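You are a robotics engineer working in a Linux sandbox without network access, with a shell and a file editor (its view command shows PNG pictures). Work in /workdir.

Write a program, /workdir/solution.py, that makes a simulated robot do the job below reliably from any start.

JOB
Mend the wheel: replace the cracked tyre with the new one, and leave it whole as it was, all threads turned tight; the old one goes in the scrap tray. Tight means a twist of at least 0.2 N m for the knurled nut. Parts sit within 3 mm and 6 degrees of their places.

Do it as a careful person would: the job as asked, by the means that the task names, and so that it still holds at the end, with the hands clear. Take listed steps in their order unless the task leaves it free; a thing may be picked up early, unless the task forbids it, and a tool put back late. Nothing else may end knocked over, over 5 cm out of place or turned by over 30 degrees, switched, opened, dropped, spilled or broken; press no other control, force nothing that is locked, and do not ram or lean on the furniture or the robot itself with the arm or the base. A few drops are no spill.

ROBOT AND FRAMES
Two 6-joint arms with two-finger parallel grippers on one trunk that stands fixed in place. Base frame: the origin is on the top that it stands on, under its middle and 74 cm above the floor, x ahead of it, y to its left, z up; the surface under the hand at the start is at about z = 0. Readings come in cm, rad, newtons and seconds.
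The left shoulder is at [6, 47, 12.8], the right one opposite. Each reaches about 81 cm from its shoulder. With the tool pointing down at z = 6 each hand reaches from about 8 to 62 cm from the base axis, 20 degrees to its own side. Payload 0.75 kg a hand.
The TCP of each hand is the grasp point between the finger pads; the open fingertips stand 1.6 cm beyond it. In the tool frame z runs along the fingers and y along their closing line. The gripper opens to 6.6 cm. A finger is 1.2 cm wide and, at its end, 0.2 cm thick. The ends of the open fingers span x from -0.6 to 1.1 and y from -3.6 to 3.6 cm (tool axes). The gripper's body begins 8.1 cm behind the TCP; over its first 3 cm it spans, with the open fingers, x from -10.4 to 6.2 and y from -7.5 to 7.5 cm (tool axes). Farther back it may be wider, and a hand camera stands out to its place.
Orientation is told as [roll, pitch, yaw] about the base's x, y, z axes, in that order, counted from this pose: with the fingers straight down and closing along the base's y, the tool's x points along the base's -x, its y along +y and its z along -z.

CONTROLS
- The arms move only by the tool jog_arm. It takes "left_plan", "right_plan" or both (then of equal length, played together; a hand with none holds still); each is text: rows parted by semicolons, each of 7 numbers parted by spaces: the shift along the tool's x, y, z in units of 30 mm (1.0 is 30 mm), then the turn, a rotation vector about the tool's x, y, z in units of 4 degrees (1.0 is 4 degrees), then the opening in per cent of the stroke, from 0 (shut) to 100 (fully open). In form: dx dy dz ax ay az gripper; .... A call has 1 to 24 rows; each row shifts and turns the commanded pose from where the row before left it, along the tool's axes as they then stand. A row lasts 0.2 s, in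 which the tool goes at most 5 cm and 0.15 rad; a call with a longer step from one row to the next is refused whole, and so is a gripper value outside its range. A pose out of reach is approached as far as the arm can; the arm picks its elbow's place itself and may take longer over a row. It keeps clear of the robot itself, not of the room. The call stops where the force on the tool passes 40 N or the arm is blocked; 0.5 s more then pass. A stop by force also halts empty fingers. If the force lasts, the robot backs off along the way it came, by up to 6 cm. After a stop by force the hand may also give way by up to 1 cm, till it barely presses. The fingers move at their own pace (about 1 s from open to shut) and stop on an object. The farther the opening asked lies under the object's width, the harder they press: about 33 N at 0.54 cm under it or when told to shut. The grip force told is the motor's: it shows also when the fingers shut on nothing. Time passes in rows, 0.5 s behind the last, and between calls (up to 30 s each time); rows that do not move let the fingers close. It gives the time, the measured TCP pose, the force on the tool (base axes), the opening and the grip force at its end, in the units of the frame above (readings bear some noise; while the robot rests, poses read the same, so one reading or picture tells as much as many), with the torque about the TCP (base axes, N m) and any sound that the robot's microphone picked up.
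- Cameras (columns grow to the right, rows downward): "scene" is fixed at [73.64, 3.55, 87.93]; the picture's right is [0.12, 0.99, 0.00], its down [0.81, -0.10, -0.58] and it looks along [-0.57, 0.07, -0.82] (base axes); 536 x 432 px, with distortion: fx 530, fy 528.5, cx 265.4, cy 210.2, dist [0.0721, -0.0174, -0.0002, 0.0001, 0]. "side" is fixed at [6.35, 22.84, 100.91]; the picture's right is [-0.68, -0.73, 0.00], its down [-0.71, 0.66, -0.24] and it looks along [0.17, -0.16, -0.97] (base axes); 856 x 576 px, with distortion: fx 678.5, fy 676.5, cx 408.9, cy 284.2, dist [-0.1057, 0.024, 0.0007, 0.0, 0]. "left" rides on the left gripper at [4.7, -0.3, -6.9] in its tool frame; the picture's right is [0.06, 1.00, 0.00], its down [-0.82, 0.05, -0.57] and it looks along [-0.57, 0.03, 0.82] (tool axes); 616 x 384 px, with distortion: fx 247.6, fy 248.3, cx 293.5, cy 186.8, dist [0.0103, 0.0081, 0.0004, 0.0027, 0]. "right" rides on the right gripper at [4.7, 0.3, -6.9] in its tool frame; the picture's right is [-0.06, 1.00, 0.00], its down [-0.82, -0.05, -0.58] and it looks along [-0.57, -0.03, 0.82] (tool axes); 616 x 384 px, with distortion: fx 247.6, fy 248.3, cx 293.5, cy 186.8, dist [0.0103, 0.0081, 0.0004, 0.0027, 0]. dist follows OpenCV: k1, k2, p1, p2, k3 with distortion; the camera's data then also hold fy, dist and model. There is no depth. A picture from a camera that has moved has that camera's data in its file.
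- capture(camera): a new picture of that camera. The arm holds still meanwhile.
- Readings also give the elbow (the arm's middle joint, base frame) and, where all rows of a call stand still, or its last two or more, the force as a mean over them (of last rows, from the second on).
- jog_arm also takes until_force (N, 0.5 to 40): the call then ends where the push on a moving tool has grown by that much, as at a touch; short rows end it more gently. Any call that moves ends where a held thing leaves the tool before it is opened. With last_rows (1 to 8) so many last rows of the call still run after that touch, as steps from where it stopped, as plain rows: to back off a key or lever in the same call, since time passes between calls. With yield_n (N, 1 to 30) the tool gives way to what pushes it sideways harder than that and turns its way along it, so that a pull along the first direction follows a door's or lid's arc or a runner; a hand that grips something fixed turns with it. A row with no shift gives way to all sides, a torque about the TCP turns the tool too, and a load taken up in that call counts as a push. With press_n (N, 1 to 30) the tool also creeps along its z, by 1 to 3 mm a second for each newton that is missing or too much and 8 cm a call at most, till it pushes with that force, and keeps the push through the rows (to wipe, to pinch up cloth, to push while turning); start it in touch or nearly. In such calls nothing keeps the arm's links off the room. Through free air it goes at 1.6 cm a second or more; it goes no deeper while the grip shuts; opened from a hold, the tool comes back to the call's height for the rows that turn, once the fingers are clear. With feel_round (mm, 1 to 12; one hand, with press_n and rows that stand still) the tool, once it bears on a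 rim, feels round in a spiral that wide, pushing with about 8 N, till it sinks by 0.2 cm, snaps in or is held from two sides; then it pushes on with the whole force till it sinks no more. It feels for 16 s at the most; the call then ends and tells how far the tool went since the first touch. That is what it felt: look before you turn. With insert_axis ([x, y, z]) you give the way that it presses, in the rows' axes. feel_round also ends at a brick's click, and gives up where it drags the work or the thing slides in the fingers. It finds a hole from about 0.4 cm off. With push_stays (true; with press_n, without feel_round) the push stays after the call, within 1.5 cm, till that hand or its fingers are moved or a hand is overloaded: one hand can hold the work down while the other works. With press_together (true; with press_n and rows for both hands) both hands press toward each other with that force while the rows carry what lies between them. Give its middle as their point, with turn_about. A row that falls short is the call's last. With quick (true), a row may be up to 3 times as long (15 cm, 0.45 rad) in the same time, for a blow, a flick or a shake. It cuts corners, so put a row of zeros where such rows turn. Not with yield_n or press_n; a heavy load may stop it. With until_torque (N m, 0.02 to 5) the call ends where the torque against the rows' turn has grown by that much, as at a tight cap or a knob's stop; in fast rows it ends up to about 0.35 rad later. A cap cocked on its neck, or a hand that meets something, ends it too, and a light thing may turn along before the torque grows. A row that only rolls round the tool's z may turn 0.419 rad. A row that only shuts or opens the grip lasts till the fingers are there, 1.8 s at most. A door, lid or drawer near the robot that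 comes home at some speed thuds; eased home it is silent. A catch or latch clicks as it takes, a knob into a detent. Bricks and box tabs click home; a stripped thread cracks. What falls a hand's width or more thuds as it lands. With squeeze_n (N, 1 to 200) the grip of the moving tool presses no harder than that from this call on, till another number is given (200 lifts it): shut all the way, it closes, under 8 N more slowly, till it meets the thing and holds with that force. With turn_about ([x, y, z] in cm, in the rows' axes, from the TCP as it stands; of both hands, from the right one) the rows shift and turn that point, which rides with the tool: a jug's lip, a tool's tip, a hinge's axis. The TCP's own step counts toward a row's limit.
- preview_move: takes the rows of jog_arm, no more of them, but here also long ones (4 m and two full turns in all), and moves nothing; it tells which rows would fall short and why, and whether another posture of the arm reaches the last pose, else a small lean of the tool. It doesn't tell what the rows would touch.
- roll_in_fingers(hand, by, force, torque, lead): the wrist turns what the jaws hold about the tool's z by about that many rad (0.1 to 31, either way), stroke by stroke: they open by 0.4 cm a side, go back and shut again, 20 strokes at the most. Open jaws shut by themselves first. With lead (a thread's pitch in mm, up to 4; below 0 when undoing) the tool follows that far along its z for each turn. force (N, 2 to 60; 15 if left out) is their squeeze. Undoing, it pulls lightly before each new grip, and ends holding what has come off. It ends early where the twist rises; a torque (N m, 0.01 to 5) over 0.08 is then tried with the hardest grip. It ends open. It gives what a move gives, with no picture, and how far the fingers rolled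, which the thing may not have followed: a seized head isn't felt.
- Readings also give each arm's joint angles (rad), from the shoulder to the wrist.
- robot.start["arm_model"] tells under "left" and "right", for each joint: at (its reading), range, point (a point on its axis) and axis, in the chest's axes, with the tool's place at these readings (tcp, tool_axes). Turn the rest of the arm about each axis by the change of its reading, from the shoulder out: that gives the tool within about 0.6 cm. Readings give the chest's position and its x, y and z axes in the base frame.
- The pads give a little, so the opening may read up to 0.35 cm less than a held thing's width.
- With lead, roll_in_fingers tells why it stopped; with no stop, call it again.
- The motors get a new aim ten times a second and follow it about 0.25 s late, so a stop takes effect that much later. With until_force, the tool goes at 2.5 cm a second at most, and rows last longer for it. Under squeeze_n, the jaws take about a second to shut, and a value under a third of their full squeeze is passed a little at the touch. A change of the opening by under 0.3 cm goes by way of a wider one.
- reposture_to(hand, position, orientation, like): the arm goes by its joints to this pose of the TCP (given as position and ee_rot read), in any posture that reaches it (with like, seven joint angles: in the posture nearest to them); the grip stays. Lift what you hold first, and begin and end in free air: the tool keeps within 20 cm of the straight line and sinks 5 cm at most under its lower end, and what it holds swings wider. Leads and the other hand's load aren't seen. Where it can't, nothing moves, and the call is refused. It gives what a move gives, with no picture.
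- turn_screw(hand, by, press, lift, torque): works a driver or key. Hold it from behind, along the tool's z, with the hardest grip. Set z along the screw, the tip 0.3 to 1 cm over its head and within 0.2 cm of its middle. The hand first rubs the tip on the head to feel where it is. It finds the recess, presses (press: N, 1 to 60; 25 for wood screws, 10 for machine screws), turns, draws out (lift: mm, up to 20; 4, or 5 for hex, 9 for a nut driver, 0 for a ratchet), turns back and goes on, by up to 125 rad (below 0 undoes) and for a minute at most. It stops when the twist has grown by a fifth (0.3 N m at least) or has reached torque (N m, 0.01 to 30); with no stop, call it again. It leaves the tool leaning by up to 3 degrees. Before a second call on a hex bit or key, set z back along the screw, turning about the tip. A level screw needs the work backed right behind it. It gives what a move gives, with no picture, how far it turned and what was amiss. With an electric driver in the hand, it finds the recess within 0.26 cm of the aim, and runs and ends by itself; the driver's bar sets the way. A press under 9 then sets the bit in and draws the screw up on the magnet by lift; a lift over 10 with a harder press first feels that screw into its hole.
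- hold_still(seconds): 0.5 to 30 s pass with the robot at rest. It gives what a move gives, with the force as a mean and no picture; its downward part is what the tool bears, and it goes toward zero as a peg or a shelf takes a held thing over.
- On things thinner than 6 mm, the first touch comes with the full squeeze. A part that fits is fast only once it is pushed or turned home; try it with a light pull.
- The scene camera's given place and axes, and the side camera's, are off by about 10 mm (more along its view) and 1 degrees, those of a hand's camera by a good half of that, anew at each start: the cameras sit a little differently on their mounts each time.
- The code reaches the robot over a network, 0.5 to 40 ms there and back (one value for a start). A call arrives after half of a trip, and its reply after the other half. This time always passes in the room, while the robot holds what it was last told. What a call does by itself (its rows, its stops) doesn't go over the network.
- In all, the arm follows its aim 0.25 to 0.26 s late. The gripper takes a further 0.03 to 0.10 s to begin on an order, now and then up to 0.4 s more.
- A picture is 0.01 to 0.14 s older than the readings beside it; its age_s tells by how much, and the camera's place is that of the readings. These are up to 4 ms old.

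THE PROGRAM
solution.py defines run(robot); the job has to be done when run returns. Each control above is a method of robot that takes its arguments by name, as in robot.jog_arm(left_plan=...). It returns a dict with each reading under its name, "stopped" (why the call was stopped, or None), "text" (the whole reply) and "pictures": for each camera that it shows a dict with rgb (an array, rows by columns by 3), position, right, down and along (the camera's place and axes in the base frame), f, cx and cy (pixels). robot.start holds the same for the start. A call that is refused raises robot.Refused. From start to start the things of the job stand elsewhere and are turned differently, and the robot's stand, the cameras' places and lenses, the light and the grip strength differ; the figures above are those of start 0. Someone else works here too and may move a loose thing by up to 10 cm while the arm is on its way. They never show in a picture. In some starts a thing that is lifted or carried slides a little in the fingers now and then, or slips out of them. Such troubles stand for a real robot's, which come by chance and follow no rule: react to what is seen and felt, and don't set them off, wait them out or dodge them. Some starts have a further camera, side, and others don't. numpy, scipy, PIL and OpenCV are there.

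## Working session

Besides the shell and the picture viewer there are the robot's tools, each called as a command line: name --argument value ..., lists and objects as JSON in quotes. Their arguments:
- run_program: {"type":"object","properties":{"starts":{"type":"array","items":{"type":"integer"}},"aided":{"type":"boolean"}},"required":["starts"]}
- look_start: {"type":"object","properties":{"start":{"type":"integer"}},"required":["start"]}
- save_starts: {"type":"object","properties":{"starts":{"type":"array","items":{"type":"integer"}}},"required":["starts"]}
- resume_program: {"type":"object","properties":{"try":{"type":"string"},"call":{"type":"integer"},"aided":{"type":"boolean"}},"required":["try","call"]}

Start 0 reads:
clock: 0.0
left_position: [28.89, 20.4, 30.2]
left_ee_rot: [0.011, 0.009, -0.003]
left_ft_force: [-0.2, -0.6, -0.2]
left_ft_torque: [-0.01, 0.0, -0.01]
left_finger_gap: 6.6
left_finger_force: 0.2
left_joint angles: [0.86, 0.012, 0.0, 1.307, 0.0, 1.836, 0.855]
left_elbow: [10.33, 42.29, 42.83]
right_position: [28.29, -5.73, 26.87]
right_ee_rot: [-0.014, 0.009, 0.006]
right_ft_force: [-0.2, 0.0, -1.2]
right_ft_torque: [0.02, -0.02, -0.01]
right_finger_gap: 6.59
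right_finger_force: 0.0
right_joint angles: [1.075, 0.473, 0.0, 0.756, 0.002, 1.929, 1.07]
right_elbow: [14.94, -30.32, 36.66]
chest position: [0.01, 0.0, 12.8]
chest axes: [[1.0, -0.0002, 0.0], [0.0002, 1.0, 0.0], [0.0, 0.0, 1.0]]
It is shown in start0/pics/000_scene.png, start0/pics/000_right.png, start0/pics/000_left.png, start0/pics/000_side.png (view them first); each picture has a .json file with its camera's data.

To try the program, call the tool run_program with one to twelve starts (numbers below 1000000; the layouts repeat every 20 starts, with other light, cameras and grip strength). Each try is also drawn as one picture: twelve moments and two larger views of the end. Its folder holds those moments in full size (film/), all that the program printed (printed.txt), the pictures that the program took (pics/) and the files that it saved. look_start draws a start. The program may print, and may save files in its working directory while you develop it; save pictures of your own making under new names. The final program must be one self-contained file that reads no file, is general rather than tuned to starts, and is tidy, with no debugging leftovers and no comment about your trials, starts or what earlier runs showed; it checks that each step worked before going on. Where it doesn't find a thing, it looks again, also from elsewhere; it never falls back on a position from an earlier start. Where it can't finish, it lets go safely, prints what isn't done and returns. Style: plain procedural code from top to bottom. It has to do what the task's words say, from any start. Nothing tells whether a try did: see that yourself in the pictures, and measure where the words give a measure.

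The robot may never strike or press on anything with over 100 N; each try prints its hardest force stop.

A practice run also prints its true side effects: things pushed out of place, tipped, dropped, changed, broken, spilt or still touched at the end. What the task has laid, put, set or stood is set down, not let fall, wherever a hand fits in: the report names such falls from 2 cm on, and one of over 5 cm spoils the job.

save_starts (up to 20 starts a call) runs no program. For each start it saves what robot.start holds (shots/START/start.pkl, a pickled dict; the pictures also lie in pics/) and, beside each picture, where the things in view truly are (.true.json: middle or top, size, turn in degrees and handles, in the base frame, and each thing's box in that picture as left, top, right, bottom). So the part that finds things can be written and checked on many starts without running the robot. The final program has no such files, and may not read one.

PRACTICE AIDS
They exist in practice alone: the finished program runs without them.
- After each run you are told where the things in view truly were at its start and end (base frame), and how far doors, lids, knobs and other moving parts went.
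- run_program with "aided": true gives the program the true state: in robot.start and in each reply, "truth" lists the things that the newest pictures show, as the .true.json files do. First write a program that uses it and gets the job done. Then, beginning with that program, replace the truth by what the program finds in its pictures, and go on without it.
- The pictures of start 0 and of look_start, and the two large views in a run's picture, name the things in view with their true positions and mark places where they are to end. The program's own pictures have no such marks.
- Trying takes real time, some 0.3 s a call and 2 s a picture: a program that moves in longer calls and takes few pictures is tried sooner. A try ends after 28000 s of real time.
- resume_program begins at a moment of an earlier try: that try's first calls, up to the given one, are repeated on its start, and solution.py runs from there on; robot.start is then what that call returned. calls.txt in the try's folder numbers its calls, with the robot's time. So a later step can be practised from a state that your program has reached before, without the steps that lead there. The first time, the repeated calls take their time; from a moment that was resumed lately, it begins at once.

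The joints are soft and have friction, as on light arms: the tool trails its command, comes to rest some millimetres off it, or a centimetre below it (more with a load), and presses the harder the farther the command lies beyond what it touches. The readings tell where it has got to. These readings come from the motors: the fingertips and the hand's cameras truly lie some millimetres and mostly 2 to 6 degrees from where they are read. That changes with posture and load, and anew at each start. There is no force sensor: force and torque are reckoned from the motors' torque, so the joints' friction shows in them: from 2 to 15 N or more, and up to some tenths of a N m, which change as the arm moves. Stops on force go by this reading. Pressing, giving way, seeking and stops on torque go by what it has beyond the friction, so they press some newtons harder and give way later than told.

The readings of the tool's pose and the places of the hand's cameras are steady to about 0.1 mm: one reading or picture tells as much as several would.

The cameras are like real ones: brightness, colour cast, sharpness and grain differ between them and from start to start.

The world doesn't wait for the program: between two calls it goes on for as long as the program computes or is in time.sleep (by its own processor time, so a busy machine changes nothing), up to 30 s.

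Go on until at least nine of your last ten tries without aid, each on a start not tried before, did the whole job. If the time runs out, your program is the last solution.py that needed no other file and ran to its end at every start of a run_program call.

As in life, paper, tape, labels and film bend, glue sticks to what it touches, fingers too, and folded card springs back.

```bash
cd /workdir; ls -laR . | head -60; for f in start0/pics/*.json; do echo $f; cat $f; echo; done; nproc; free -g; python3 -V; pip list 2>/dev/null
```

```text
.:
total 16
drwxr-xr-x  4 agent agent 4096 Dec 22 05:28 .
drwxr-xr-x 22 root  root  4096 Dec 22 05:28 ..
drwxr-xr-x  2 agent agent 4096 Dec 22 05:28 pics
drwxr-xr-x  3 agent agent 4096 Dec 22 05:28 start0

./pics:
total 8
drwxr-xr-x 2 agent agent 4096 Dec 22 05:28 .
drwxr-xr-x 4 agent agent 4096 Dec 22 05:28 ..

./start0:
total 12
drwxr-xr-x 3 agent agent 4096 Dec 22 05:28 .
drwxr-xr-x 4 agent agent 4096 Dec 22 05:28 ..
drwxr-xr-x 2 agent agent 4096 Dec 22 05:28 pics

./start0/pics:
total 1504
drwxr-xr-x 2 agent agent   4096 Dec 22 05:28 .
drwxr-xr-x 3 agent agent   4096 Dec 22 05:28 ..
-rw-r--r-- 1 agent agent    267 Jan  1  1970 000_left.json
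-rw-r--r-- 1 agent agent 301670 Jan  1  1970 000_left.png
-rw-r--r-- 1 agent agent    273 Jan  1  1970 000_right.json
-rw-r--r-- 1 agent agent 287288 Jan  1  1970 000_right.png
-rw-r--r-- 1 agent agent    270 Jan  1  1970 000_scene.json
-rw-r--r-- 1 agent agent 309492 Jan  1  1970 000_scene.png
-rw-r--r-- 1 agent agent    268 Jan  1  1970 000_side.json
-rw-r--r-- 1 agent agent 606935 Jan  1  1970 000_side.png
start0/pics/000_left.json
{"position": [24.27, 20.16, 37.1], "right": [-0.057, 0.9984, 0.0107], "down": [0.822, 0.0409, 0.568], "along": [0.5666, 0.0411, -0.8229], "f": 247.6, "cx": 293.5, "cy": 186.8, "fy": 248.3, "dist": [0.0103, 0.0081, 0.0004, 0.0027, 0], "model": "radial", "age_s": 0.02}
start0/pics/000_right.json
{"position": [23.69, -5.38, 33.75], "right": [0.0542, 0.9984, -0.0145], "down": [0.8219, -0.0364, 0.5685], "along": [0.567, -0.0428, -0.8226], "f": 247.6, "cx": 293.5, "cy": 186.8, "fy": 248.3, "dist": [0.0103, 0.0081, 0.0004, 0.0027, 0], "model": "radial", "age_s": 0.036}
start0/pics/000_scene.json
{"position": [73.64, 3.55, 87.93], "right": [0.1176, 0.9931, 0.0], "down": [0.8105, -0.096, -0.5777], "along": [-0.5737, 0.068, -0.8162], "f": 530.0, "cx": 265.4, "cy": 210.2, "fy": 528.5, "dist": [0.0721, -0.0174, -0.0002, 0.0001, 0], "model": "radial", "age_s": 0.055}
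start0/pics/000_side.json
{"position": [6.35, 22.84, 100.91], "right": [-0.6833, -0.7302, 0.0], "down": [-0.7096, 0.664, -0.2355], "along": [0.172, -0.1609, -0.9719], "f": 678.5, "cx": 408.9, "cy": 284.2, "fy": 676.5, "dist": [-0.1057, 0.024, 0.0007, 0.0, 0], "model": "radial", "age_s": 0.093}
2
               total        used        free      shared  buff/cache   available
Mem:               3           0           3           0           0           3
Swap:              0           0           0
Python 3.13.15
```

View /workdir/start0/pics/000_scene.png

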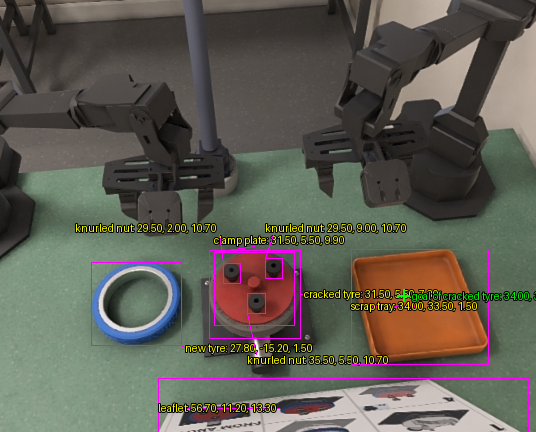

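View /workdir/start0/pics/000_right.png

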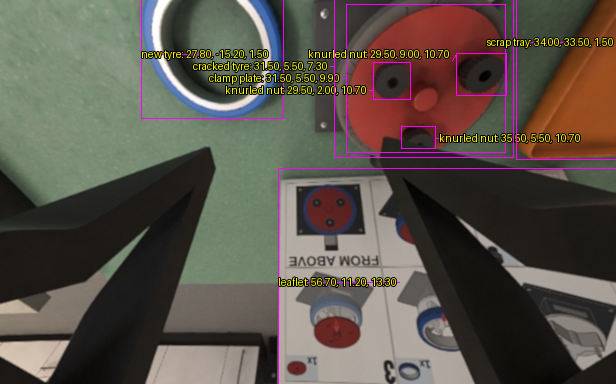

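View /workdir/start0/pics/000_left.png

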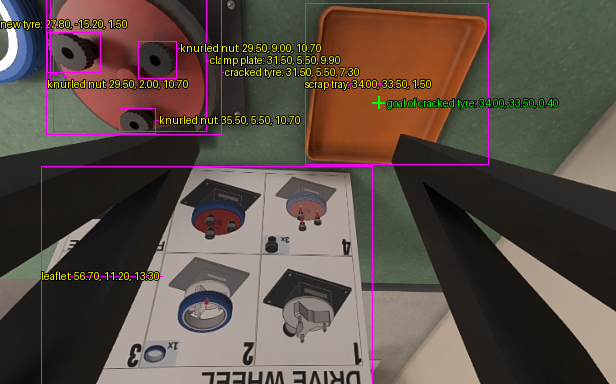

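View /workdir/start0/pics/000_side.png

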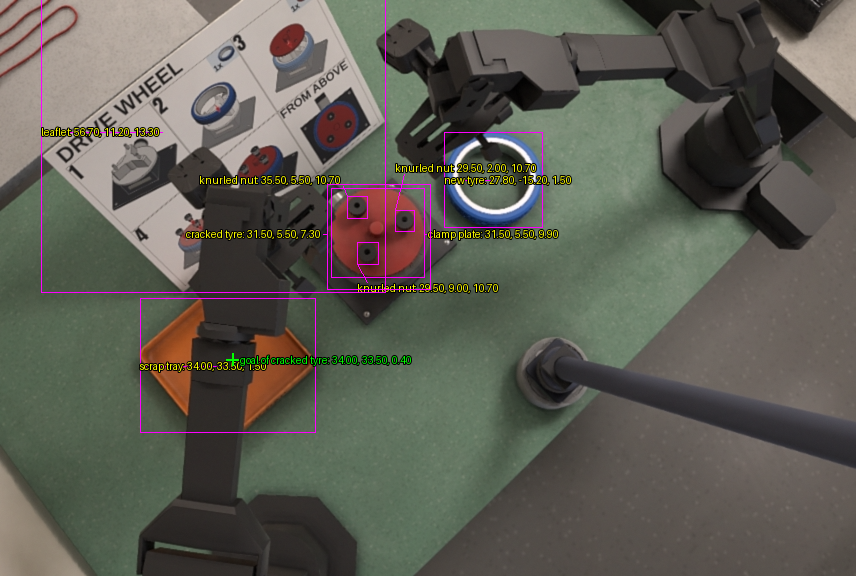

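save_starts --starts '[0,1,2,3,4,5,6,7,8,9,10,11,12,13,14,15,16,17,18,19]'

```text
shots/0: start.pkl, pics/000_scene.true.json, pics/000_right.true.json, pics/000_left.true.json, pics/000_side.true.json
shots/1: start.pkl, pics/000_scene.true.json, pics/000_right.true.json, pics/000_left.true.json, pics/000_side.true.json
shots/2: start.pkl, pics/000_scene.true.json, pics/000_right.true.json, pics/000_left.true.json, pics/000_side.true.json
shots/3: start.pkl, pics/000_scene.true.json, pics/000_right.true.json, pics/000_left.true.json, pics/000_side.true.json
shots/4: start.pkl, pics/000_scene.true.json, pics/000_right.true.json, pics/000_left.true.json, pics/000_side.true.json
shots/5: start.pkl, pics/000_scene.true.json, pics/000_right.true.json, pics/000_left.true.json, pics/000_side.true.json
shots/6: start.pkl, pics/000_scene.true.json, pics/000_right.true.json, pics/000_left.true.json, pics/000_side.true.json
shots/7: start.pkl, pics/000_scene.true.json, pics/000_right.true.json, pics/000_left.true.json, pics/000_side.true.json
shots/8: start.pkl, pics/000_scene.true.json, pics/000_right.true.json, pics/000_left.true.json, pics/000_side.true.json
shots/9: start.pkl, pics/000_scene.true.json, pics/000_right.true.json, pics/000_left.true.json, pics/000_side.true.json
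shots/10: start.pkl, pics/000_scene.true.json, pics/000_right.true.json, pics/000_left.true.json, pics/000_side.true.json
shots/11: start.pkl, pics/000_scene.true.json, pics/000_right.true.json, pics/000_left.true.json, pics/000_side.true.json
shots/12: start.pkl, pics/000_scene.true.json, pics/000_right.true.json, pics/000_left.true.json, pics/000_side.true.json
shots/13: start.pkl, pics/000_scene.true.json, pics/000_right.true.json, pics/000_left.true.json, pics/000_side.true.json
shots/14: start.pkl, pics/000_scene.true.json, pics/000_right.true.json, pics/000_left.true.json, pics/000_side.true.json
shots/15: start.pkl, pics/000_scene.true.json, pics/000_right.true.json, pics/000_left.true.json, pics/000_side.true.json
shots/16: start.pkl, pics/000_scene.true.json, pics/000_right.true.json, pics/000_left.true.json, pics/000_side.true.json
shots/17: start.pkl, pics/000_scene.true.json, pics/000_right.true.json, pics/000_left.true.json, pics/000_side.true.json
shots/18: start.pkl, pics/000_scene.true.json, pics/000_right.true.json, pics/000_left.true.json, pics/000_side.true.json
shots/19: start.pkl, pics/000_scene.true.json, pics/000_right.true.json, pics/000_left.true.json, pics/000_side.true.json
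```

```bash
cd /workdir; ls shots/0 shots/0/pics; cat shots/0/pics/000_scene.true.json; echo; python3 -c "
import pickle, numpy as np
d=pickle.load(open('shots/0/start.pkl','rb'))
for k,v in d.items():
    if k=='pictures':
        for c,p in v.items():
            print(c,{a:(b.shape if hasattr(b,'shape') and b.ndim==3 else b) for a,b in p.items()})
    else: print(k,':',v)
import cv2, scipy, PIL
print(cv2.__version__, scipy.__version__, np.__version__, PIL.__version__)
"; python3 -c "import matplotlib" ; which gcc cc
```

```text
shots/0:
pics
start.pkl

shots/0/pics:
000_left.json
000_left.png
000_left.true.json
000_right.json
000_right.png
000_right.true.json
000_scene.json
000_scene.png
000_scene.true.json
000_side.json
000_side.png
000_side.true.json
{"time_s": 0.0, "things": [{"name": "new tyre", "centre": [27.8, -15.2, 1.5], "size": [15.2, 15.2, 3.0], "yaw": -81.0, "tilt": 0, "foot_top_z": [0.0, 3.0], "box": [91, 262, 181, 345]}, {"name": "clamp plate", "centre": [31.5, 5.5, 9.9], "size": [13.2, 13.0, 2.1], "yaw": -90.0, "tilt": 0, "foot_top_z": [8.8, 10.9], "box": [214, 252, 294, 325]}, {"name": "knurled nut", "centre": [35.5, 5.5, 10.7], "size": [2.7, 2.7, 2.7], "yaw": -90.0, "tilt": 0, "foot_top_z": [9.3, 12.0], "box": [247, 293, 265, 313]}, {"name": "knurled nut", "centre": [29.5, 9.0, 10.7], "size": [2.7, 2.7, 2.7], "yaw": -90.0, "tilt": 0, "foot_top_z": [9.3, 12.0], "box": [265, 258, 282, 278]}, {"name": "knurled nut", "centre": [29.5, 2.0, 10.7], "size": [2.7, 2.7, 2.7], "yaw": -90.0, "tilt": 0, "foot_top_z": [9.3, 12.0], "box": [223, 263, 240, 283]}, {"name": "cracked tyre", "centre": [31.5, 5.5, 7.3], "size": [15.2, 15.2, 3.0], "yaw": -90.0, "tilt": 0, "foot_top_z": [5.8, 8.8], "box": [209, 250, 300, 338]}, {"name": "scrap", "top": [34.0, 33.5, 0.4], "size":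 [18.4, 18.4], "yaw": -90.0}, {"name": "scrap tray", "centre": [34.0, 33.5, 1.5], "size": [19.0, 19.0, 3.0], "yaw": -90.0, "tilt": 0, "foot_top_z": [0.0, 3.0], "box": [351, 249, 488, 364]}, {"name": "leaflet", "centre": [56.7, 11.2, 13.3], "size": [42.0, 19.3, 26.5], "yaw": -90.0, "tilt": 0, "foot_top_z": [0.0, 26.5], "box": [158, 378, 528, 437]}]}
stopped : None
text : clock: 0.0
left_position: [28.89, 20.4, 30.2]
left_ee_rot: [0.011, 0.009, -0.003]
left_ft_force: [-0.2, -0.6, -0.2]
left_ft_torque: [-0.01, 0.0, -0.01]
left_finger_gap: 6.6
left_finger_force: 0.2
left_joint angles: [0.86, 0.012, 0.0, 1.307, 0.0, 1.836, 0.855]
left_elbow: [10.33, 42.29, 42.83]
right_position: [28.29, -5.73, 26.87]
right_ee_rot: [-0.014, 0.009, 0.006]
right_ft_force: [-0.2, 0.0, -1.2]
right_ft_torque: [0.02, -0.02, -0.01]
right_finger_gap: 6.59
right_finger_force: 0.0
right_joint angles: [1.075, 0.473, 0.0, 0.756, 0.002, 1.929, 1.07]
right_elbow: [14.94, -30.32, 36.66]
chest position: [0.01, 0.0, 12.8]
chest axes: [[1.0, -0.0002, 0.0], [0.0002, 1.0, 0.0], [0.0, 0.0, 1.0]]
clock : 0.0
left_position : [28.89, 20.4, 30.2]
left_ee_rot : [0.011, 0.009, -0.003]
left_ft_force : [-0.2, -0.6, -0.2]
left_ft_torque : [-0.01, 0.0, -0.01]
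left_finger_gap : 6.6
left_finger_force : 0.2
left_joint angles : [0.86, 0.012, 0.0, 1.307, 0.0, 1.836, 0.855]
left_elbow : [10.33, 42.29, 42.83]
right_position : [28.29, -5.73, 26.87]
right_ee_rot : [-0.014, 0.009, 0.006]
right_ft_force : [-0.2, 0.0, -1.2]
right_ft_torque : [0.02, -0.02, -0.01]
right_finger_gap : 6.59
right_finger_force : 0.0
right_joint angles : [1.075, 0.473, 0.0, 0.756, 0.002, 1.929, 1.07]
right_elbow : [14.94, -30.32, 36.66]
chest position : [0.01, 0.0, 12.8]
chest axes : [[1.0, -0.0002, 0.0], [0.0002, 1.0, 0.0], [0.0, 0.0, 1.0]]
scene {'position': array([73.64,  3.55, 87.93]), 'right': array([0.1176, 0.9931, 0.    ]), 'down': array([ 0.8105, -0.096 , -0.5777]), 'along': array([-0.5737,  0.068 , -0.8162]), 'f': 530.0, 'cx': 265.4, 'cy': 210.2, 'fy': 528.5, 'dist': array([ 0.0721, -0.0174, -0.0002,  0.0001,  0.    ]), 'model': 'radial', 'age_s': 0.055, 'rgb': (432, 536, 3)}
right {'position': array([23.69, -5.38, 33.75]), 'right': array([ 0.0542,  0.9984, -0.0145]), 'down': array([ 0.8219, -0.0364,  0.5685]), 'along': array([ 0.567 , -0.0428, -0.8226]), 'f': 247.6, 'cx': 293.5, 'cy': 186.8, 'fy': 248.3, 'dist': array([0.0103, 0.0081, 0.0004, 0.0027, 0.    ]), 'model': 'radial', 'age_s': 0.036, 'rgb': (384, 616, 3)}
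left {'position': array([24.27, 20.16, 37.1 ]), 'right': array([-0.057 ,  0.9984,  0.0107]), 'down': array([0.822 , 0.0409, 0.568 ]), 'along': array([ 0.5666,  0.0411, -0.8229]), 'f': 247.6, 'cx': 293.5, 'cy': 186.8, 'fy': 248.3, 'dist': array([0.0103, 0.0081, 0.0004, 0.0027, 0.    ]), 'model': 'radial', 'age_s': 0.02, 'rgb': (384, 616, 3)}
side {'position': array([  6.35,  22.84, 100.91]), 'right': array([-0.6833, -0.7302,  0.    ]), 'down': array([-0.7096,  0.664 , -0.2355]), 'along': array([ 0.172 , -0.1609, -0.9719]), 'f': 678.5, 'cx': 408.9, 'cy': 284.2, 'fy': 676.5, 'dist': array([-0.1057,  0.024 ,  0.0007,  0.    ,  0.    ]), 'model': 'radial', 'age_s': 0.093, 'rgb': (576, 856, 3)}
arm_model : {'left': {'at': [0.8601, 0.01222, 0.0, 1.30778, -0.00017, 1.83644, 0.85556], 'range': [[-3.05433, 3.05433], [-1.81514, 1.22173], [0.0, 0.0], [0.03491, 3.10669], [-3.05433, 3.05433], [-1.8326, 2.19911], [-3.05433, 3.05433]], 'point': [[6.0, 47.0, -4.8], [6.0, 47.0, 0.0], [6.0, 47.0, 0.0], [10.12, 42.21, 29.93], [22.76, 27.53, 34.89], [29.08, 20.19, 37.38], [28.98, 20.31, 26.9]], 'axis': [[0.0, 0.0, -1.0], [0.7579, 0.6524, 0.0], [0.0, 0.0, 0.0], [0.7579, 0.6524, 0.0], [-0.632, 0.7341, -0.2483], [0.7578, 0.6524, 0.0002], [0.0095, -0.0113, 0.9999]], 'slides': [False, False, False, False, False, False, False], 'tcp': [28.9, 20.41, 17.4], 'tool_axes': [[-1.0, 0.0035, 0.0088], [0.0036, 0.9999, 0.0113], [-0.0087, 0.0113, -0.9999]]}, 'right': {'at': [1.07495, 0.47281, 0.0, 0.75625, 0.00192, 1.92876, 1.06989], 'range': [[-3.05433, 3.05433], [-1.81514, 1.22173], [0.0, 0.0], [0.03491, 3.10669], [-3.05433, 3.05433], [-1.8326, 2.19911], [-3.05433, 3.05433]], 'point': [[6.0, -47.0, -4.8], [6.0, -47.0, 0.0], [6.0, -47.0, 0.0], [15.02, -30.32, 24.0], [23.99, -13.75, 30.7], [28.47, -5.46, 34.05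], [28.38, -5.6, 23.58]], 'axis': [[0.0, 0.0, 1.0], [-0.8795, 0.4758, 0.0], [0.0, 0.0, 0.0], [-0.8795, 0.4758, 0.0], [0.4483, 0.8287, 0.3351], [-0.8798, 0.4753, 0.0018], [-0.0093, -0.0134, -0.9999]], 'slides': [False, False, False, False, False, False, False], 'tcp': [28.29, -5.73, 14.08], 'tool_axes': [[-1.0, -0.0048, 0.0086], [-0.0049, 0.9999, -0.0133], [-0.0085, -0.0134, -0.9999]]}}
4.12.0 1.16.1 2.3.5 12.3.0Traceback (most recent call last):
  File "<string>", line 1, in <module>
    import matplotlib
ModuleNotFoundError: No module named 'matplotlib'
which: no gcc in (/usr/local/sbin:/usr/local/bin:/usr/sbin:/usr/bin:/sbin:/bin)
which: no cc in (/usr/local/sbin:/usr/local/bin:/usr/sbin:/usr/bin:/sbin:/bin)
```

```bash
cd /workdir; python3 -c "
import pickle, json, glob, numpy as np
for s in range(20):
    d=pickle.load(open(f'shots/{s}/start.pkl','rb'))
    things={}
    for f in glob.glob(f'shots/{s}/pics/*.true.json'):
        for t in json.load(open(f))['things']:
            things[(t['name'],tuple(t.get('centre',t.get('top'))))]=t
    print('---',s, list(d['pictures']), d['left_position'], d['right_position'], d['chest position'], 'scene', d['pictures']['scene']['position'], d['pictures']['scene']['rgb'].shape, d['pictures']['scene']['f'], d['pictures']['left']['f'],d['pictures']['left']['rgb'].shape, d['arm_model']['left']['point'][0])
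    for k,t in sorted(things.items()):
        print('   ',t['name'],k[1],t['size'],t.get('yaw'),t.get('foot_top_z'))
"
```

```text
--- 0 ['scene', 'right', 'left', 'side'] [28.89, 20.4, 30.2] [28.29, -5.73, 26.87] [0.01, 0.0, 12.8] scene [73.64  3.55 87.93] (432, 536, 3) 530.0 247.6 (384, 616, 3) [6.0, 47.0, -4.8]
    clamp plate (31.5, 5.5, 9.9) [13.2, 13.0, 2.1] -90.0 [8.8, 10.9]
    cracked tyre (31.5, 5.5, 7.3) [15.2, 15.2, 3.0] -90.0 [5.8, 8.8]
    knurled nut (29.5, 2.0, 10.7) [2.7, 2.7, 2.7] -90.0 [9.3, 12.0]
    knurled nut (29.5, 9.0, 10.7) [2.7, 2.7, 2.7] -90.0 [9.3, 12.0]
    knurled nut (35.5, 5.5, 10.7) [2.7, 2.7, 2.7] -90.0 [9.3, 12.0]
    leaflet (56.7, 11.2, 13.3) [42.0, 19.3, 26.5] -90.0 [0.0, 26.5]
    new tyre (27.8, -15.2, 1.5) [15.2, 15.2, 3.0] -81.0 [0.0, 3.0]
    scrap (34.0, 33.5, 0.4) [18.4, 18.4] -90.0 None
    scrap tray (34.0, 33.5, 1.5) [19.0, 19.0, 3.0] -90.0 [0.0, 3.0]
--- 1 ['scene', 'right', 'left', 'side'] [28.28, 5.48, 26.88] [29.44, -19.41, 27.0] [-0.02, 0.01, 12.8] scene [90.21 12.1  67.22] (432, 536, 3) 577.3 247.6 (384, 616, 3) [6.0, 47.0, -4.8]
    clamp plate (31.5, -4.5, 9.9) [13.2, 13.0, 2.1] -90.0 [8.8, 10.9]
    cracked tyre (31.5, -4.5, 7.3) [15.2, 15.2, 3.0] -90.0 [5.8, 8.8]
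    knurled nut (29.5, -8.0, 10.7) [2.7, 2.7, 2.7] -90.0 [9.3, 12.0]
    knurled nut (29.5, -1.0, 10.7) [2.7, 2.7, 2.7] -90.0 [9.3, 12.0]
    knurled nut (35.5, -4.5, 10.7) [2.7, 2.7, 2.7] -90.0 [9.3, 12.0]
    leaflet (57.3, -2.2, 13.3) [42.0, 19.3, 26.5] -83.0 [0.0, 26.5]
    new tyre (20.4, -26.5, 1.5) [15.2, 15.2, 3.0] 7.0 [0.0, 3.0]
    scrap (34.0, 23.5, 0.4) [18.4, 18.4] -90.0 None
    scrap tray (34.0, 23.5, 1.5) [19.0, 19.0, 3.0] -90.0 [0.0, 3.0]
--- 2 ['scene', 'right', 'left', 'side'] [31.14, 16.73, 26.95] [32.64, -13.43, 26.91] [0.01, 0.0, 12.8] scene [-45.97  44.38 114.93] (432, 536, 3) 585.6 247.6 (384, 616, 3) [6.0, 47.0, -4.8]
    clamp plate (21.5, 0.5, 9.9) [13.2, 13.0, 2.1] -90.0 [8.8, 10.9]
    cracked tyre (21.5, 0.5, 7.3) [15.2, 15.2, 3.0] -90.0 [5.8, 8.8]
    knurled nut (19.5, -3.0, 10.7) [2.7, 2.7, 2.7] -90.0 [9.3, 12.0]
    knurled nut (19.5, 4.0, 10.7) [2.7, 2.7, 2.7] -90.0 [9.3, 12.0]
    knurled nut (25.5, 0.5, 10.7) [2.7, 2.7, 2.7] -90.0 [9.3, 12.0]
    leaflet (51.9, -5.9, 13.3) [42.0, 19.3, 26.5] -74.0 [0.0, 26.5]
    new tyre (13.5, -21.6, 1.5) [15.2, 15.2, 3.0] -149.0 [0.0, 3.0]
    scrap (24.0, 28.5, 0.4) [18.4, 18.4] -90.0 None
    scrap tray (24.0, 28.5, 1.5) [19.0, 19.0, 3.0] -90.0 [0.0, 3.0]
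--- 3 ['scene', 'right', 'left', 'side'] [30.19, 18.41, 26.96] [28.11, -6.64, 26.9] [0.01, 0.01, 12.8] scene [-32.86  52.95  75.86] (432, 536, 3) 526.8 247.6 (384, 616, 3) [6.0, 47.0, -4.8]
    clamp plate (26.5, 5.5, 9.9) [13.2, 13.0, 2.1] -90.0 [8.8, 10.9]
    cracked tyre (26.5, 5.5, 7.3) [15.2, 15.2, 3.0] -90.0 [5.8, 8.8]
    knurled nut (24.5, 2.0, 10.7) [2.7, 2.7, 2.7] -90.0 [9.3, 12.0]
    knurled nut (24.5, 9.0, 10.7) [2.7, 2.7, 2.7] -90.0 [9.3, 12.0]
    knurled nut (30.5, 5.5, 10.7) [2.7, 2.7, 2.7] -90.0 [9.3, 12.0]
    leaflet (53.0, -4.0, 13.3) [42.0, 19.3, 26.5] -89.0 [0.0, 26.5]
    new tyre (11.9, -26.0, 1.5) [15.2, 15.2, 3.0] -158.0 [0.0, 3.0]
    scrap (29.0, 33.5, 0.4) [18.4, 18.4] -90.0 None
    scrap tray (29.0, 33.5, 1.5) [19.0, 19.0, 3.0] -90.0 [0.0, 3.0]
--- 4 ['scene', 'right', 'left', 'side'] [33.83, 9.87, 26.91] [30.41, -17.93, 27.03] [0.02, 0.0, 12.81] scene [ 71.73 -28.78  86.76] (432, 536, 3) 440.5 247.6 (384, 616, 3) [6.0, 47.0, -4.8]
    clamp plate (26.5, -4.5, 9.9) [13.2, 13.0, 2.1] -90.0 [8.8, 10.9]
    cracked tyre (26.5, -4.5, 7.3) [15.2, 15.2, 3.0] -90.0 [5.8, 8.8]
    knurled nut (24.5, -8.0, 10.7) [2.7, 2.7, 2.7] -90.0 [9.3, 12.0]
    knurled nut (24.5, -1.0, 10.7) [2.7, 2.7, 2.7] -90.0 [9.3, 12.0]
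    knurled nut (30.5, -4.5, 10.7) [2.7, 2.7, 2.7] -90.0 [9.3, 12.0]
    leaflet (56.3, 1.5, 13.3) [42.0, 19.3, 26.5] -105.0 [0.0, 26.5]
    new tyre (29.5, -26.2, 1.5) [15.2, 15.2, 3.0] -115.0 [0.0, 3.0]
    scrap (29.0, 23.5, 0.4) [18.4, 18.4] -90.0 None
    scrap tray (29.0, 23.5, 1.5) [19.0, 19.0, 3.0] -90.0 [0.0, 3.0]
--- 5 ['scene', 'right', 'left', 'side'] [28.71, 2.93, 26.86] [33.26, -25.28, 27.06] [0.0, -0.0, 12.79] scene [ -6.75 -49.92  88.97] (432, 536, 3) 563.3 247.6 (384, 616, 3) [6.0, 47.0, -4.8]
    clamp plate (16.5, -4.5, 9.9) [13.2, 13.0, 2.1] -90.0 [8.8, 10.9]
    cracked tyre (16.5, -4.5, 7.3) [15.2, 15.2, 3.0] -90.0 [5.8, 8.8]
    knurled nut (14.5, -8.0, 10.7) [2.7, 2.7, 2.7] -90.0 [9.3, 12.0]
    knurled nut (14.5, -1.0, 10.7) [2.7, 2.7, 2.7] -90.0 [9.3, 12.0]
    knurled nut (20.5, -4.5, 10.7) [2.7, 2.7, 2.7] -90.0 [9.3, 12.0]
    leaflet (44.1, 0.0, 13.3) [42.0, 19.3, 26.5] -83.0 [0.0, 26.5]
    new tyre (14.5, -28.4, 1.5) [15.2, 15.2, 3.0] 23.0 [0.0, 3.0]
    scrap (19.0, 23.5, 0.4) [18.4, 18.4] -90.0 None
    scrap tray (19.0, 23.5, 1.5) [19.0, 19.0, 3.0] -90.0 [0.0, 3.0]
--- 6 ['scene', 'right', 'left', 'side'] [33.76, 10.2, 26.9] [31.47, -15.94, 26.97] [-0.0, -0.0, 12.79] scene [ 80.39 -16.9   82.46] (432, 536, 3) 485.0 247.6 (384, 616, 3) [6.0, 47.0, -4.8]
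    clamp plate (26.5, -4.5, 9.9) [13.2, 13.0, 2.1] -90.0 [8.8, 10.9]
    cracked tyre (26.5, -4.5, 7.3) [15.2, 15.2, 3.0] -90.0 [5.8, 8.8]
    knurled nut (24.5, -8.0, 10.7) [2.7, 2.7, 2.7] -90.0 [9.3, 12.0]
    knurled nut (24.5, -1.0, 10.7) [2.7, 2.7, 2.7] -90.0 [9.3, 12.0]
    knurled nut (30.5, -4.5, 10.7) [2.7, 2.7, 2.7] -90.0 [9.3, 12.0]
    leaflet (56.0, -10.0, 13.3) [42.0, 19.3, 26.5] -87.0 [0.0, 26.5]
    new tyre (25.6, -27.2, 1.5) [15.2, 15.2, 3.0] -141.0 [0.0, 3.0]
    scrap (29.0, 23.5, 0.4) [18.4, 18.4] -90.0 None
    scrap tray (29.0, 23.5, 1.5) [19.0, 19.0, 3.0] -90.0 [0.0, 3.0]
--- 7 ['scene', 'right', 'left', 'side'] [29.69, 19.18, 27.0] [28.4, -5.25, 26.85] [0.0, -0.0, 12.8] scene [85.37 16.74 81.37] (432, 536, 3) 521.3 247.6 (384, 616, 3) [6.0, 47.0, -4.8]
    clamp plate (26.5, 5.5, 9.9) [13.2, 13.0, 2.1] -90.0 [8.8, 10.9]
    cracked tyre (26.5, 5.5, 7.3) [15.2, 15.2, 3.0] -90.0 [5.8, 8.8]
    knurled nut (24.5, 2.0, 10.7) [2.7, 2.7, 2.7] -90.0 [9.3, 12.0]
    knurled nut (24.5, 9.0, 10.7) [2.7, 2.7, 2.7] -90.0 [9.3, 12.0]
    knurled nut (30.5, 5.5, 10.7) [2.7, 2.7, 2.7] -90.0 [9.3, 12.0]
    leaflet (53.3, 6.0, 13.3) [42.0, 19.3, 26.5] -86.0 [0.0, 26.5]
    new tyre (23.5, -26.5, 1.5) [15.2, 15.2, 3.0] 144.0 [0.0, 3.0]
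    scrap (29.0, 33.5, 0.4) [18.4, 18.4] -90.0 None
    scrap tray (29.0, 33.5, 1.5) [19.0, 19.0, 3.0] -90.0 [0.0, 3.0]
--- 8 ['scene', 'right', 'left', 'side'] [33.23, 11.9, 26.93] [30.96, -16.93, 26.99] [0.01, 0.0, 12.81] scene [75.23  2.82 87.17] (432, 536, 3) 504.6 247.6 (384, 616, 3) [6.0, 47.0, -4.8]
    clamp plate (26.5, -4.5, 9.9) [13.2, 13.0, 2.1] -90.0 [8.8, 10.9]
    cracked tyre (26.5, -4.5, 7.3) [15.2, 15.2, 3.0] -90.0 [5.8, 8.8]
    knurled nut (24.5, -8.0, 10.7) [2.7, 2.7, 2.7] -90.0 [9.3, 12.0]
    knurled nut (24.5, -1.0, 10.7) [2.7, 2.7, 2.7] -90.0 [9.3, 12.0]
    knurled nut (30.5, -4.5, 10.7) [2.7, 2.7, 2.7] -90.0 [9.3, 12.0]
    leaflet (55.6, 5.0, 13.3) [42.0, 19.3, 26.5] -90.0 [0.0, 26.5]
    new tyre (25.5, -26.5, 1.5) [15.2, 15.2, 3.0] -33.0 [0.0, 3.0]
    scrap (29.0, 23.5, 0.4) [18.4, 18.4] -90.0 None
    scrap tray (29.0, 23.5, 1.5) [19.0, 19.0, 3.0] -90.0 [0.0, 3.0]
--- 9 ['scene', 'right', 'left', 'side'] [30.59, 17.75, 26.95] [31.7, -15.32, 26.97] [0.01, 0.02, 12.82] scene [-32.87 -40.4   70.21] (432, 536, 3) 584.8 247.6 (384, 616, 3) [6.0, 47.0, -4.8]
    clamp plate (26.5, 0.5, 9.9) [13.2, 13.0, 2.1] -90.0 [8.8, 10.9]
    cracked tyre (26.5, 0.5, 7.3) [15.2, 15.2, 3.0] -90.0 [5.8, 8.8]
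    knurled nut (24.5, -3.0, 10.7) [2.7, 2.7, 2.7] -90.0 [9.3, 12.0]
    knurled nut (24.5, 4.0, 10.7) [2.7, 2.7, 2.7] -90.0 [9.3, 12.0]
    knurled nut (30.5, 0.5, 10.7) [2.7, 2.7, 2.7] -90.0 [9.3, 12.0]
    leaflet (55.6, 3.1, 13.3) [42.0, 19.3, 26.5] -100.0 [0.0, 26.5]
    new tyre (28.9, -23.2, 1.5) [15.2, 15.2, 3.0] 142.0 [0.0, 3.0]
    scrap (29.0, 28.5, 0.4) [18.4, 18.4] -90.0 None
    scrap tray (29.0, 28.5, 1.5) [19.0, 19.0, 3.0] -90.0 [0.0, 3.0]
--- 10 ['scene', 'right', 'left', 'side'] [28.46, 4.41, 26.86] [29.94, -18.62, 26.99] [0.0, 0.02, 12.81] scene [ -7.95 -45.91  88.99] (432, 536, 3) 583.2 247.6 (384, 616, 3) [6.0, 47.0, -4.8]
    clamp plate (21.5, -4.5, 9.9) [13.2, 13.0, 2.1] -90.0 [8.8, 10.9]
    cracked tyre (21.5, -4.5, 7.3) [15.2, 15.2, 3.0] -90.0 [5.8, 8.8]
    knurled nut (19.5, -8.0, 10.7) [2.7, 2.7, 2.7] -90.0 [9.3, 12.0]
    knurled nut (19.5, -1.0, 10.7) [2.7, 2.7, 2.7] -90.0 [9.3, 12.0]
    knurled nut (25.5, -4.5, 10.7) [2.7, 2.7, 2.7] -90.0 [9.3, 12.0]
    leaflet (49.3, -9.3, 13.3) [42.0, 19.3, 26.5] -89.0 [0.0, 26.5]
    new tyre (18.0, -26.2, 1.5) [15.2, 15.2, 3.0] -57.0 [0.0, 3.0]
    scrap (24.0, 23.5, 0.4) [18.4, 18.4] -90.0 None
    scrap tray (24.0, 23.5, 1.5) [19.0, 19.0, 3.0] -90.0 [0.0, 3.0]
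--- 11 ['scene', 'right', 'left', 'side'] [28.27, 5.73, 26.93] [29.43, -19.51, 27.02] [0.01, 0.0, 12.81] scene [-24.31 -52.94  78.77] (432, 536, 3) 531.1 247.6 (384, 616, 3) [6.0, 47.0, -4.8]
    clamp plate (16.5, -4.5, 9.9) [13.2, 13.0, 2.1] -90.0 [8.8, 10.9]
    cracked tyre (16.5, -4.5, 7.3) [15.2, 15.2, 3.0] -90.0 [5.8, 8.8]
    knurled nut (14.5, -8.0, 10.7) [2.7, 2.7, 2.7] -90.0 [9.3, 12.0]
    knurled nut (14.5, -1.0, 10.7) [2.7, 2.7, 2.7] -90.0 [9.3, 12.0]
    knurled nut (20.5, -4.5, 10.7) [2.7, 2.7, 2.7] -90.0 [9.3, 12.0]
    leaflet (42.3, 0.4, 13.3) [42.0, 19.3, 26.5] -95.0 [0.0, 26.5]
    new tyre (14.1, -28.4, 1.5) [15.2, 15.2, 3.0] -77.0 [0.0, 3.0]
    scrap (19.0, 23.5, 0.4) [18.4, 18.4] -90.0 None
    scrap tray (19.0, 23.5, 1.5) [19.0, 19.0, 3.0] -90.0 [0.0, 3.0]
--- 12 ['scene', 'right', 'left', 'side'] [27.21, 9.7, 28.98] [30.46, -17.82, 26.98] [0.01, -0.01, 12.79] scene [-32.08 -52.92 115.7 ] (432, 536, 3) 585.6 247.6 (384, 616, 3) [6.0, 47.0, -4.8]
    clamp plate (26.5, -4.5, 9.9) [13.2, 13.0, 2.1] -90.0 [8.8, 10.9]
    cracked tyre (26.5, -4.5, 7.3) [15.2, 15.2, 3.0] -90.0 [5.8, 8.8]
    knurled nut (24.5, -8.0, 10.7) [2.7, 2.7, 2.7] -90.0 [9.3, 12.0]
    knurled nut (24.5, -1.0, 10.7) [2.7, 2.7, 2.7] -90.0 [9.3, 12.0]
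    knurled nut (30.5, -4.5, 10.7) [2.7, 2.7, 2.7] -90.0 [9.3, 12.0]
    leaflet (52.1, -0.6, 13.3) [42.0, 19.3, 26.5] -96.0 [0.0, 26.5]
    new tyre (15.1, -24.8, 1.5) [15.2, 15.2, 3.0] 131.0 [0.0, 3.0]
    scrap (29.0, 23.5, 0.4) [18.4, 18.4] -90.0 None
    scrap tray (29.0, 23.5, 1.5) [19.0, 19.0, 3.0] -90.0 [0.0, 3.0]
--- 13 ['scene', 'right', 'left', 'side'] [33.4, 25.18, 27.03] [27.88, -7.38, 26.86] [0.01, -0.0, 12.82] scene [ 42.84 -72.62  64.84] (432, 536, 3) 443.4 247.6 (384, 616, 3) [6.0, 47.0, -4.8]
    clamp plate (31.5, 5.5, 9.9) [13.2, 13.0, 2.1] -90.0 [8.8, 10.9]
    cracked tyre (31.5, 5.5, 7.3) [15.2, 15.2, 3.0] -90.0 [5.8, 8.8]
    knurled nut (29.5, 2.0, 10.7) [2.7, 2.7, 2.7] -90.0 [9.3, 12.0]
    knurled nut (29.5, 9.0, 10.7) [2.7, 2.7, 2.7] -90.0 [9.3, 12.0]
    knurled nut (35.5, 5.5, 10.7) [2.7, 2.7, 2.7] -90.0 [9.3, 12.0]
    leaflet (61.3, -1.7, 13.3) [42.0, 19.3, 26.5] -95.0 [0.0, 26.5]
    new tyre (22.1, -28.6, 1.5) [15.2, 15.2, 3.0] 105.0 [0.0, 3.0]
    scrap (34.0, 33.5, 0.4) [18.4, 18.4] -90.0 None
    scrap tray (34.0, 33.5, 1.5) [19.0, 19.0, 3.0] -90.0 [0.0, 3.0]
--- 14 ['scene', 'right', 'left', 'side'] [28.4, 5.07, 26.86] [30.15, -18.36, 26.96] [-0.01, -0.02, 12.81] scene [ 95.37 -14.11  73.93] (432, 536, 3) 531.9 247.6 (384, 616, 3) [6.0, 47.0, -4.8]
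    clamp plate (31.5, -4.5, 9.9) [13.2, 13.0, 2.1] -90.0 [8.8, 10.9]
    cracked tyre (31.5, -4.5, 7.3) [15.2, 15.2, 3.0] -90.0 [5.8, 8.8]
    knurled nut (29.5, -8.0, 10.7) [2.7, 2.7, 2.7] -90.0 [9.3, 12.0]
    knurled nut (29.5, -1.0, 10.7) [2.7, 2.7, 2.7] -90.0 [9.3, 12.0]
    knurled nut (35.5, -4.5, 10.7) [2.7, 2.7, 2.7] -90.0 [9.3, 12.0]
    leaflet (58.3, -13.6, 13.3) [42.0, 19.3, 26.5] -101.0 [0.0, 26.5]
    new tyre (27.5, -32.4, 1.5) [15.2, 15.2, 3.0] 41.0 [0.0, 3.0]
    scrap (34.0, 23.5, 0.4) [18.4, 18.4] -90.0 None
    scrap tray (34.0, 23.5, 1.5) [19.0, 19.0, 3.0] -90.0 [0.0, 3.0]
--- 15 ['scene', 'right', 'left', 'side'] [28.51, 4.34, 26.87] [39.65, -47.02, 26.73] [0.02, 0.02, 12.81] scene [-35.98  36.15  82.57] (432, 536, 3) 503.7 247.6 (384, 616, 3) [6.0, 47.0, -4.8]
    clamp plate (21.5, -4.5, 9.9) [13.2, 13.0, 2.1] -90.0 [8.8, 10.9]
    cracked tyre (21.5, -4.5, 7.3) [15.2, 15.2, 3.0] -90.0 [5.8, 8.8]
    knurled nut (19.5, -8.0, 10.7) [2.7, 2.7, 2.7] -90.0 [9.3, 12.0]
    knurled nut (19.5, -1.0, 10.7) [2.7, 2.7, 2.7] -90.0 [9.3, 12.0]
    knurled nut (25.5, -4.5, 10.7) [2.7, 2.7, 2.7] -90.0 [9.3, 12.0]
    leaflet (45.0, -11.6, 13.3) [42.0, 19.3, 26.5] -85.0 [0.0, 26.5]
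    new tyre (14.8, -31.1, 1.5) [15.2, 15.2, 3.0] -162.0 [0.0, 3.0]
    scrap (24.0, 23.5, 0.4) [18.4, 18.4] -90.0 None
    scrap tray (24.0, 23.5, 1.5) [19.0, 19.0, 3.0] -90.0 [0.0, 3.0]
--- 16 ['scene', 'right', 'left', 'side'] [32.55, 13.67, 26.95] [27.79, -7.72, 26.91] [0.01, -0.01, 12.8] scene [-24.06 -22.39  88.02] (432, 536, 3) 512.1 247.6 (384, 616, 3) [6.0, 47.0, -4.8]
    clamp plate (21.5, 0.5, 9.9) [13.2, 13.0, 2.1] -90.0 [8.8, 10.9]
    cracked tyre (21.5, 0.5, 7.3) [15.2, 15.2, 3.0] -90.0 [5.8, 8.8]
    knurled nut (19.5, -3.0, 10.7) [2.7, 2.7, 2.7] -90.0 [9.3, 12.0]
    knurled nut (19.5, 4.0, 10.7) [2.7, 2.7, 2.7] -90.0 [9.3, 12.0]
    knurled nut (25.5, 0.5, 10.7) [2.7, 2.7, 2.7] -90.0 [9.3, 12.0]
    leaflet (48.8, -8.5, 13.3) [42.0, 19.3, 26.5] -102.0 [0.0, 26.5]
    new tyre (10.8, -16.6, 1.5) [15.2, 15.2, 3.0] 90.0 [0.0, 3.0]
    scrap (24.0, 28.5, 0.4) [18.4, 18.4] -90.0 None
    scrap tray (24.0, 28.5, 1.5) [19.0, 19.0, 3.0] -90.0 [0.0, 3.0]
--- 17 ['scene', 'right', 'left', 'side'] [30.5, 17.9, 26.98] [28.72, -3.4, 26.85] [0.0, -0.0, 12.8] scene [-57.78 -56.07  91.79] (432, 536, 3) 585.6 247.6 (384, 616, 3) [6.0, 47.0, -4.8]
    clamp plate (26.5, 5.5, 9.9) [13.2, 13.0, 2.1] -90.0 [8.8, 10.9]
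    cracked tyre (26.5, 5.5, 7.3) [15.2, 15.2, 3.0] -90.0 [5.8, 8.8]
    knurled nut (24.5, 2.0, 10.7) [2.7, 2.7, 2.7] -90.0 [9.3, 12.0]
    knurled nut (24.5, 9.0, 10.7) [2.7, 2.7, 2.7] -90.0 [9.3, 12.0]
    knurled nut (30.5, 5.5, 10.7) [2.7, 2.7, 2.7] -90.0 [9.3, 12.0]
    leaflet (54.4, -7.1, 13.3) [42.0, 19.3, 26.5] -103.0 [0.0, 26.5]
    new tyre (26.7, -24.8, 1.5) [15.2, 15.2, 3.0] -143.0 [0.0, 3.0]
    scrap (29.0, 33.5, 0.4) [18.4, 18.4] -90.0 None
    scrap tray (29.0, 33.5, 1.5) [19.0, 19.0, 3.0] -90.0 [0.0, 3.0]
--- 18 ['scene', 'right', 'left', 'side'] [32.23, 14.41, 26.97] [31.76, -15.37, 26.95] [0.0, -0.0, 12.8] scene [ 82.21 -50.32  61.62] (432, 536, 3) 518.7 247.6 (384, 616, 3) [6.0, 47.0, -4.8]
    clamp plate (31.5, 0.5, 9.9) [13.2, 13.0, 2.1] -90.0 [8.8, 10.9]
    cracked tyre (31.5, 0.5, 7.3) [15.2, 15.2, 3.0] -90.0 [5.8, 8.8]
    knurled nut (29.5, -3.0, 10.7) [2.7, 2.7, 2.7] -90.0 [9.3, 12.0]
    knurled nut (29.5, 4.0, 10.7) [2.7, 2.7, 2.7] -90.0 [9.3, 12.0]
    knurled nut (35.5, 0.5, 10.7) [2.7, 2.7, 2.7] -90.0 [9.3, 12.0]
    leaflet (60.7, -7.6, 13.3) [42.0, 19.3, 26.5] -99.0 [0.0, 26.5]
    new tyre (23.1, -27.5, 1.5) [15.2, 15.2, 3.0] -74.0 [0.0, 3.0]
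    scrap (34.0, 28.5, 0.4) [18.4, 18.4] -90.0 None
    scrap tray (34.0, 28.5, 1.5) [19.0, 19.0, 3.0] -90.0 [0.0, 3.0]
--- 19 ['scene', 'right', 'left', 'side'] [32.08, 14.73, 26.92] [31.21, -16.47, 26.98] [0.01, 0.01, 12.79] scene [81.36 24.74 87.25] (432, 536, 3) 532.2 247.6 (384, 616, 3) [6.0, 47.0, -4.8]
    clamp plate (31.5, 0.5, 9.9) [13.2, 13.0, 2.1] -90.0 [8.8, 10.9]
    cracked tyre (31.5, 0.5, 7.3) [15.2, 15.2, 3.0] -90.0 [5.8, 8.8]
    knurled nut (29.5, -3.0, 10.7) [2.7, 2.7, 2.7] -90.0 [9.3, 12.0]
    knurled nut (29.5, 4.0, 10.7) [2.7, 2.7, 2.7] -90.0 [9.3, 12.0]
    knurled nut (35.5, 0.5, 10.7) [2.7, 2.7, 2.7] -90.0 [9.3, 12.0]
    leaflet (59.8, 8.9, 13.3) [42.0, 19.3, 26.5] -76.0 [0.0, 26.5]
    new tyre (31.6, -29.5, 1.5) [15.2, 15.2, 3.0] -57.0 [0.0, 3.0]
    scrap (34.0, 28.5, 0.4) [18.4, 18.4] -90.0 None
    scrap tray (34.0, 28.5, 1.5) [19.0, 19.0, 3.0] -90.0 [0.0, 3.0]
```

```bash
cd /workdir; mkdir -p v; python3 -c "
from PIL import Image
for k in range(2):
    W=Image.new('RGB',(536*4,432*3))
    for i in range(10):
        s=k*10+i
        im=Image.open(f'shots/{s}/pics/000_scene.png')
        W.paste(im.resize((536,432)),((i%4)*536,(i//4)*432))
    W.save(f'v/scenes{k}.png')
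im=Image.open('shots/0/pics/000_side.png').crop((30,0,560,330)); im.resize((im.width*3,im.height*3),Image.LANCZOS).save('v/a.png')
"
```

```text
(no output)
```

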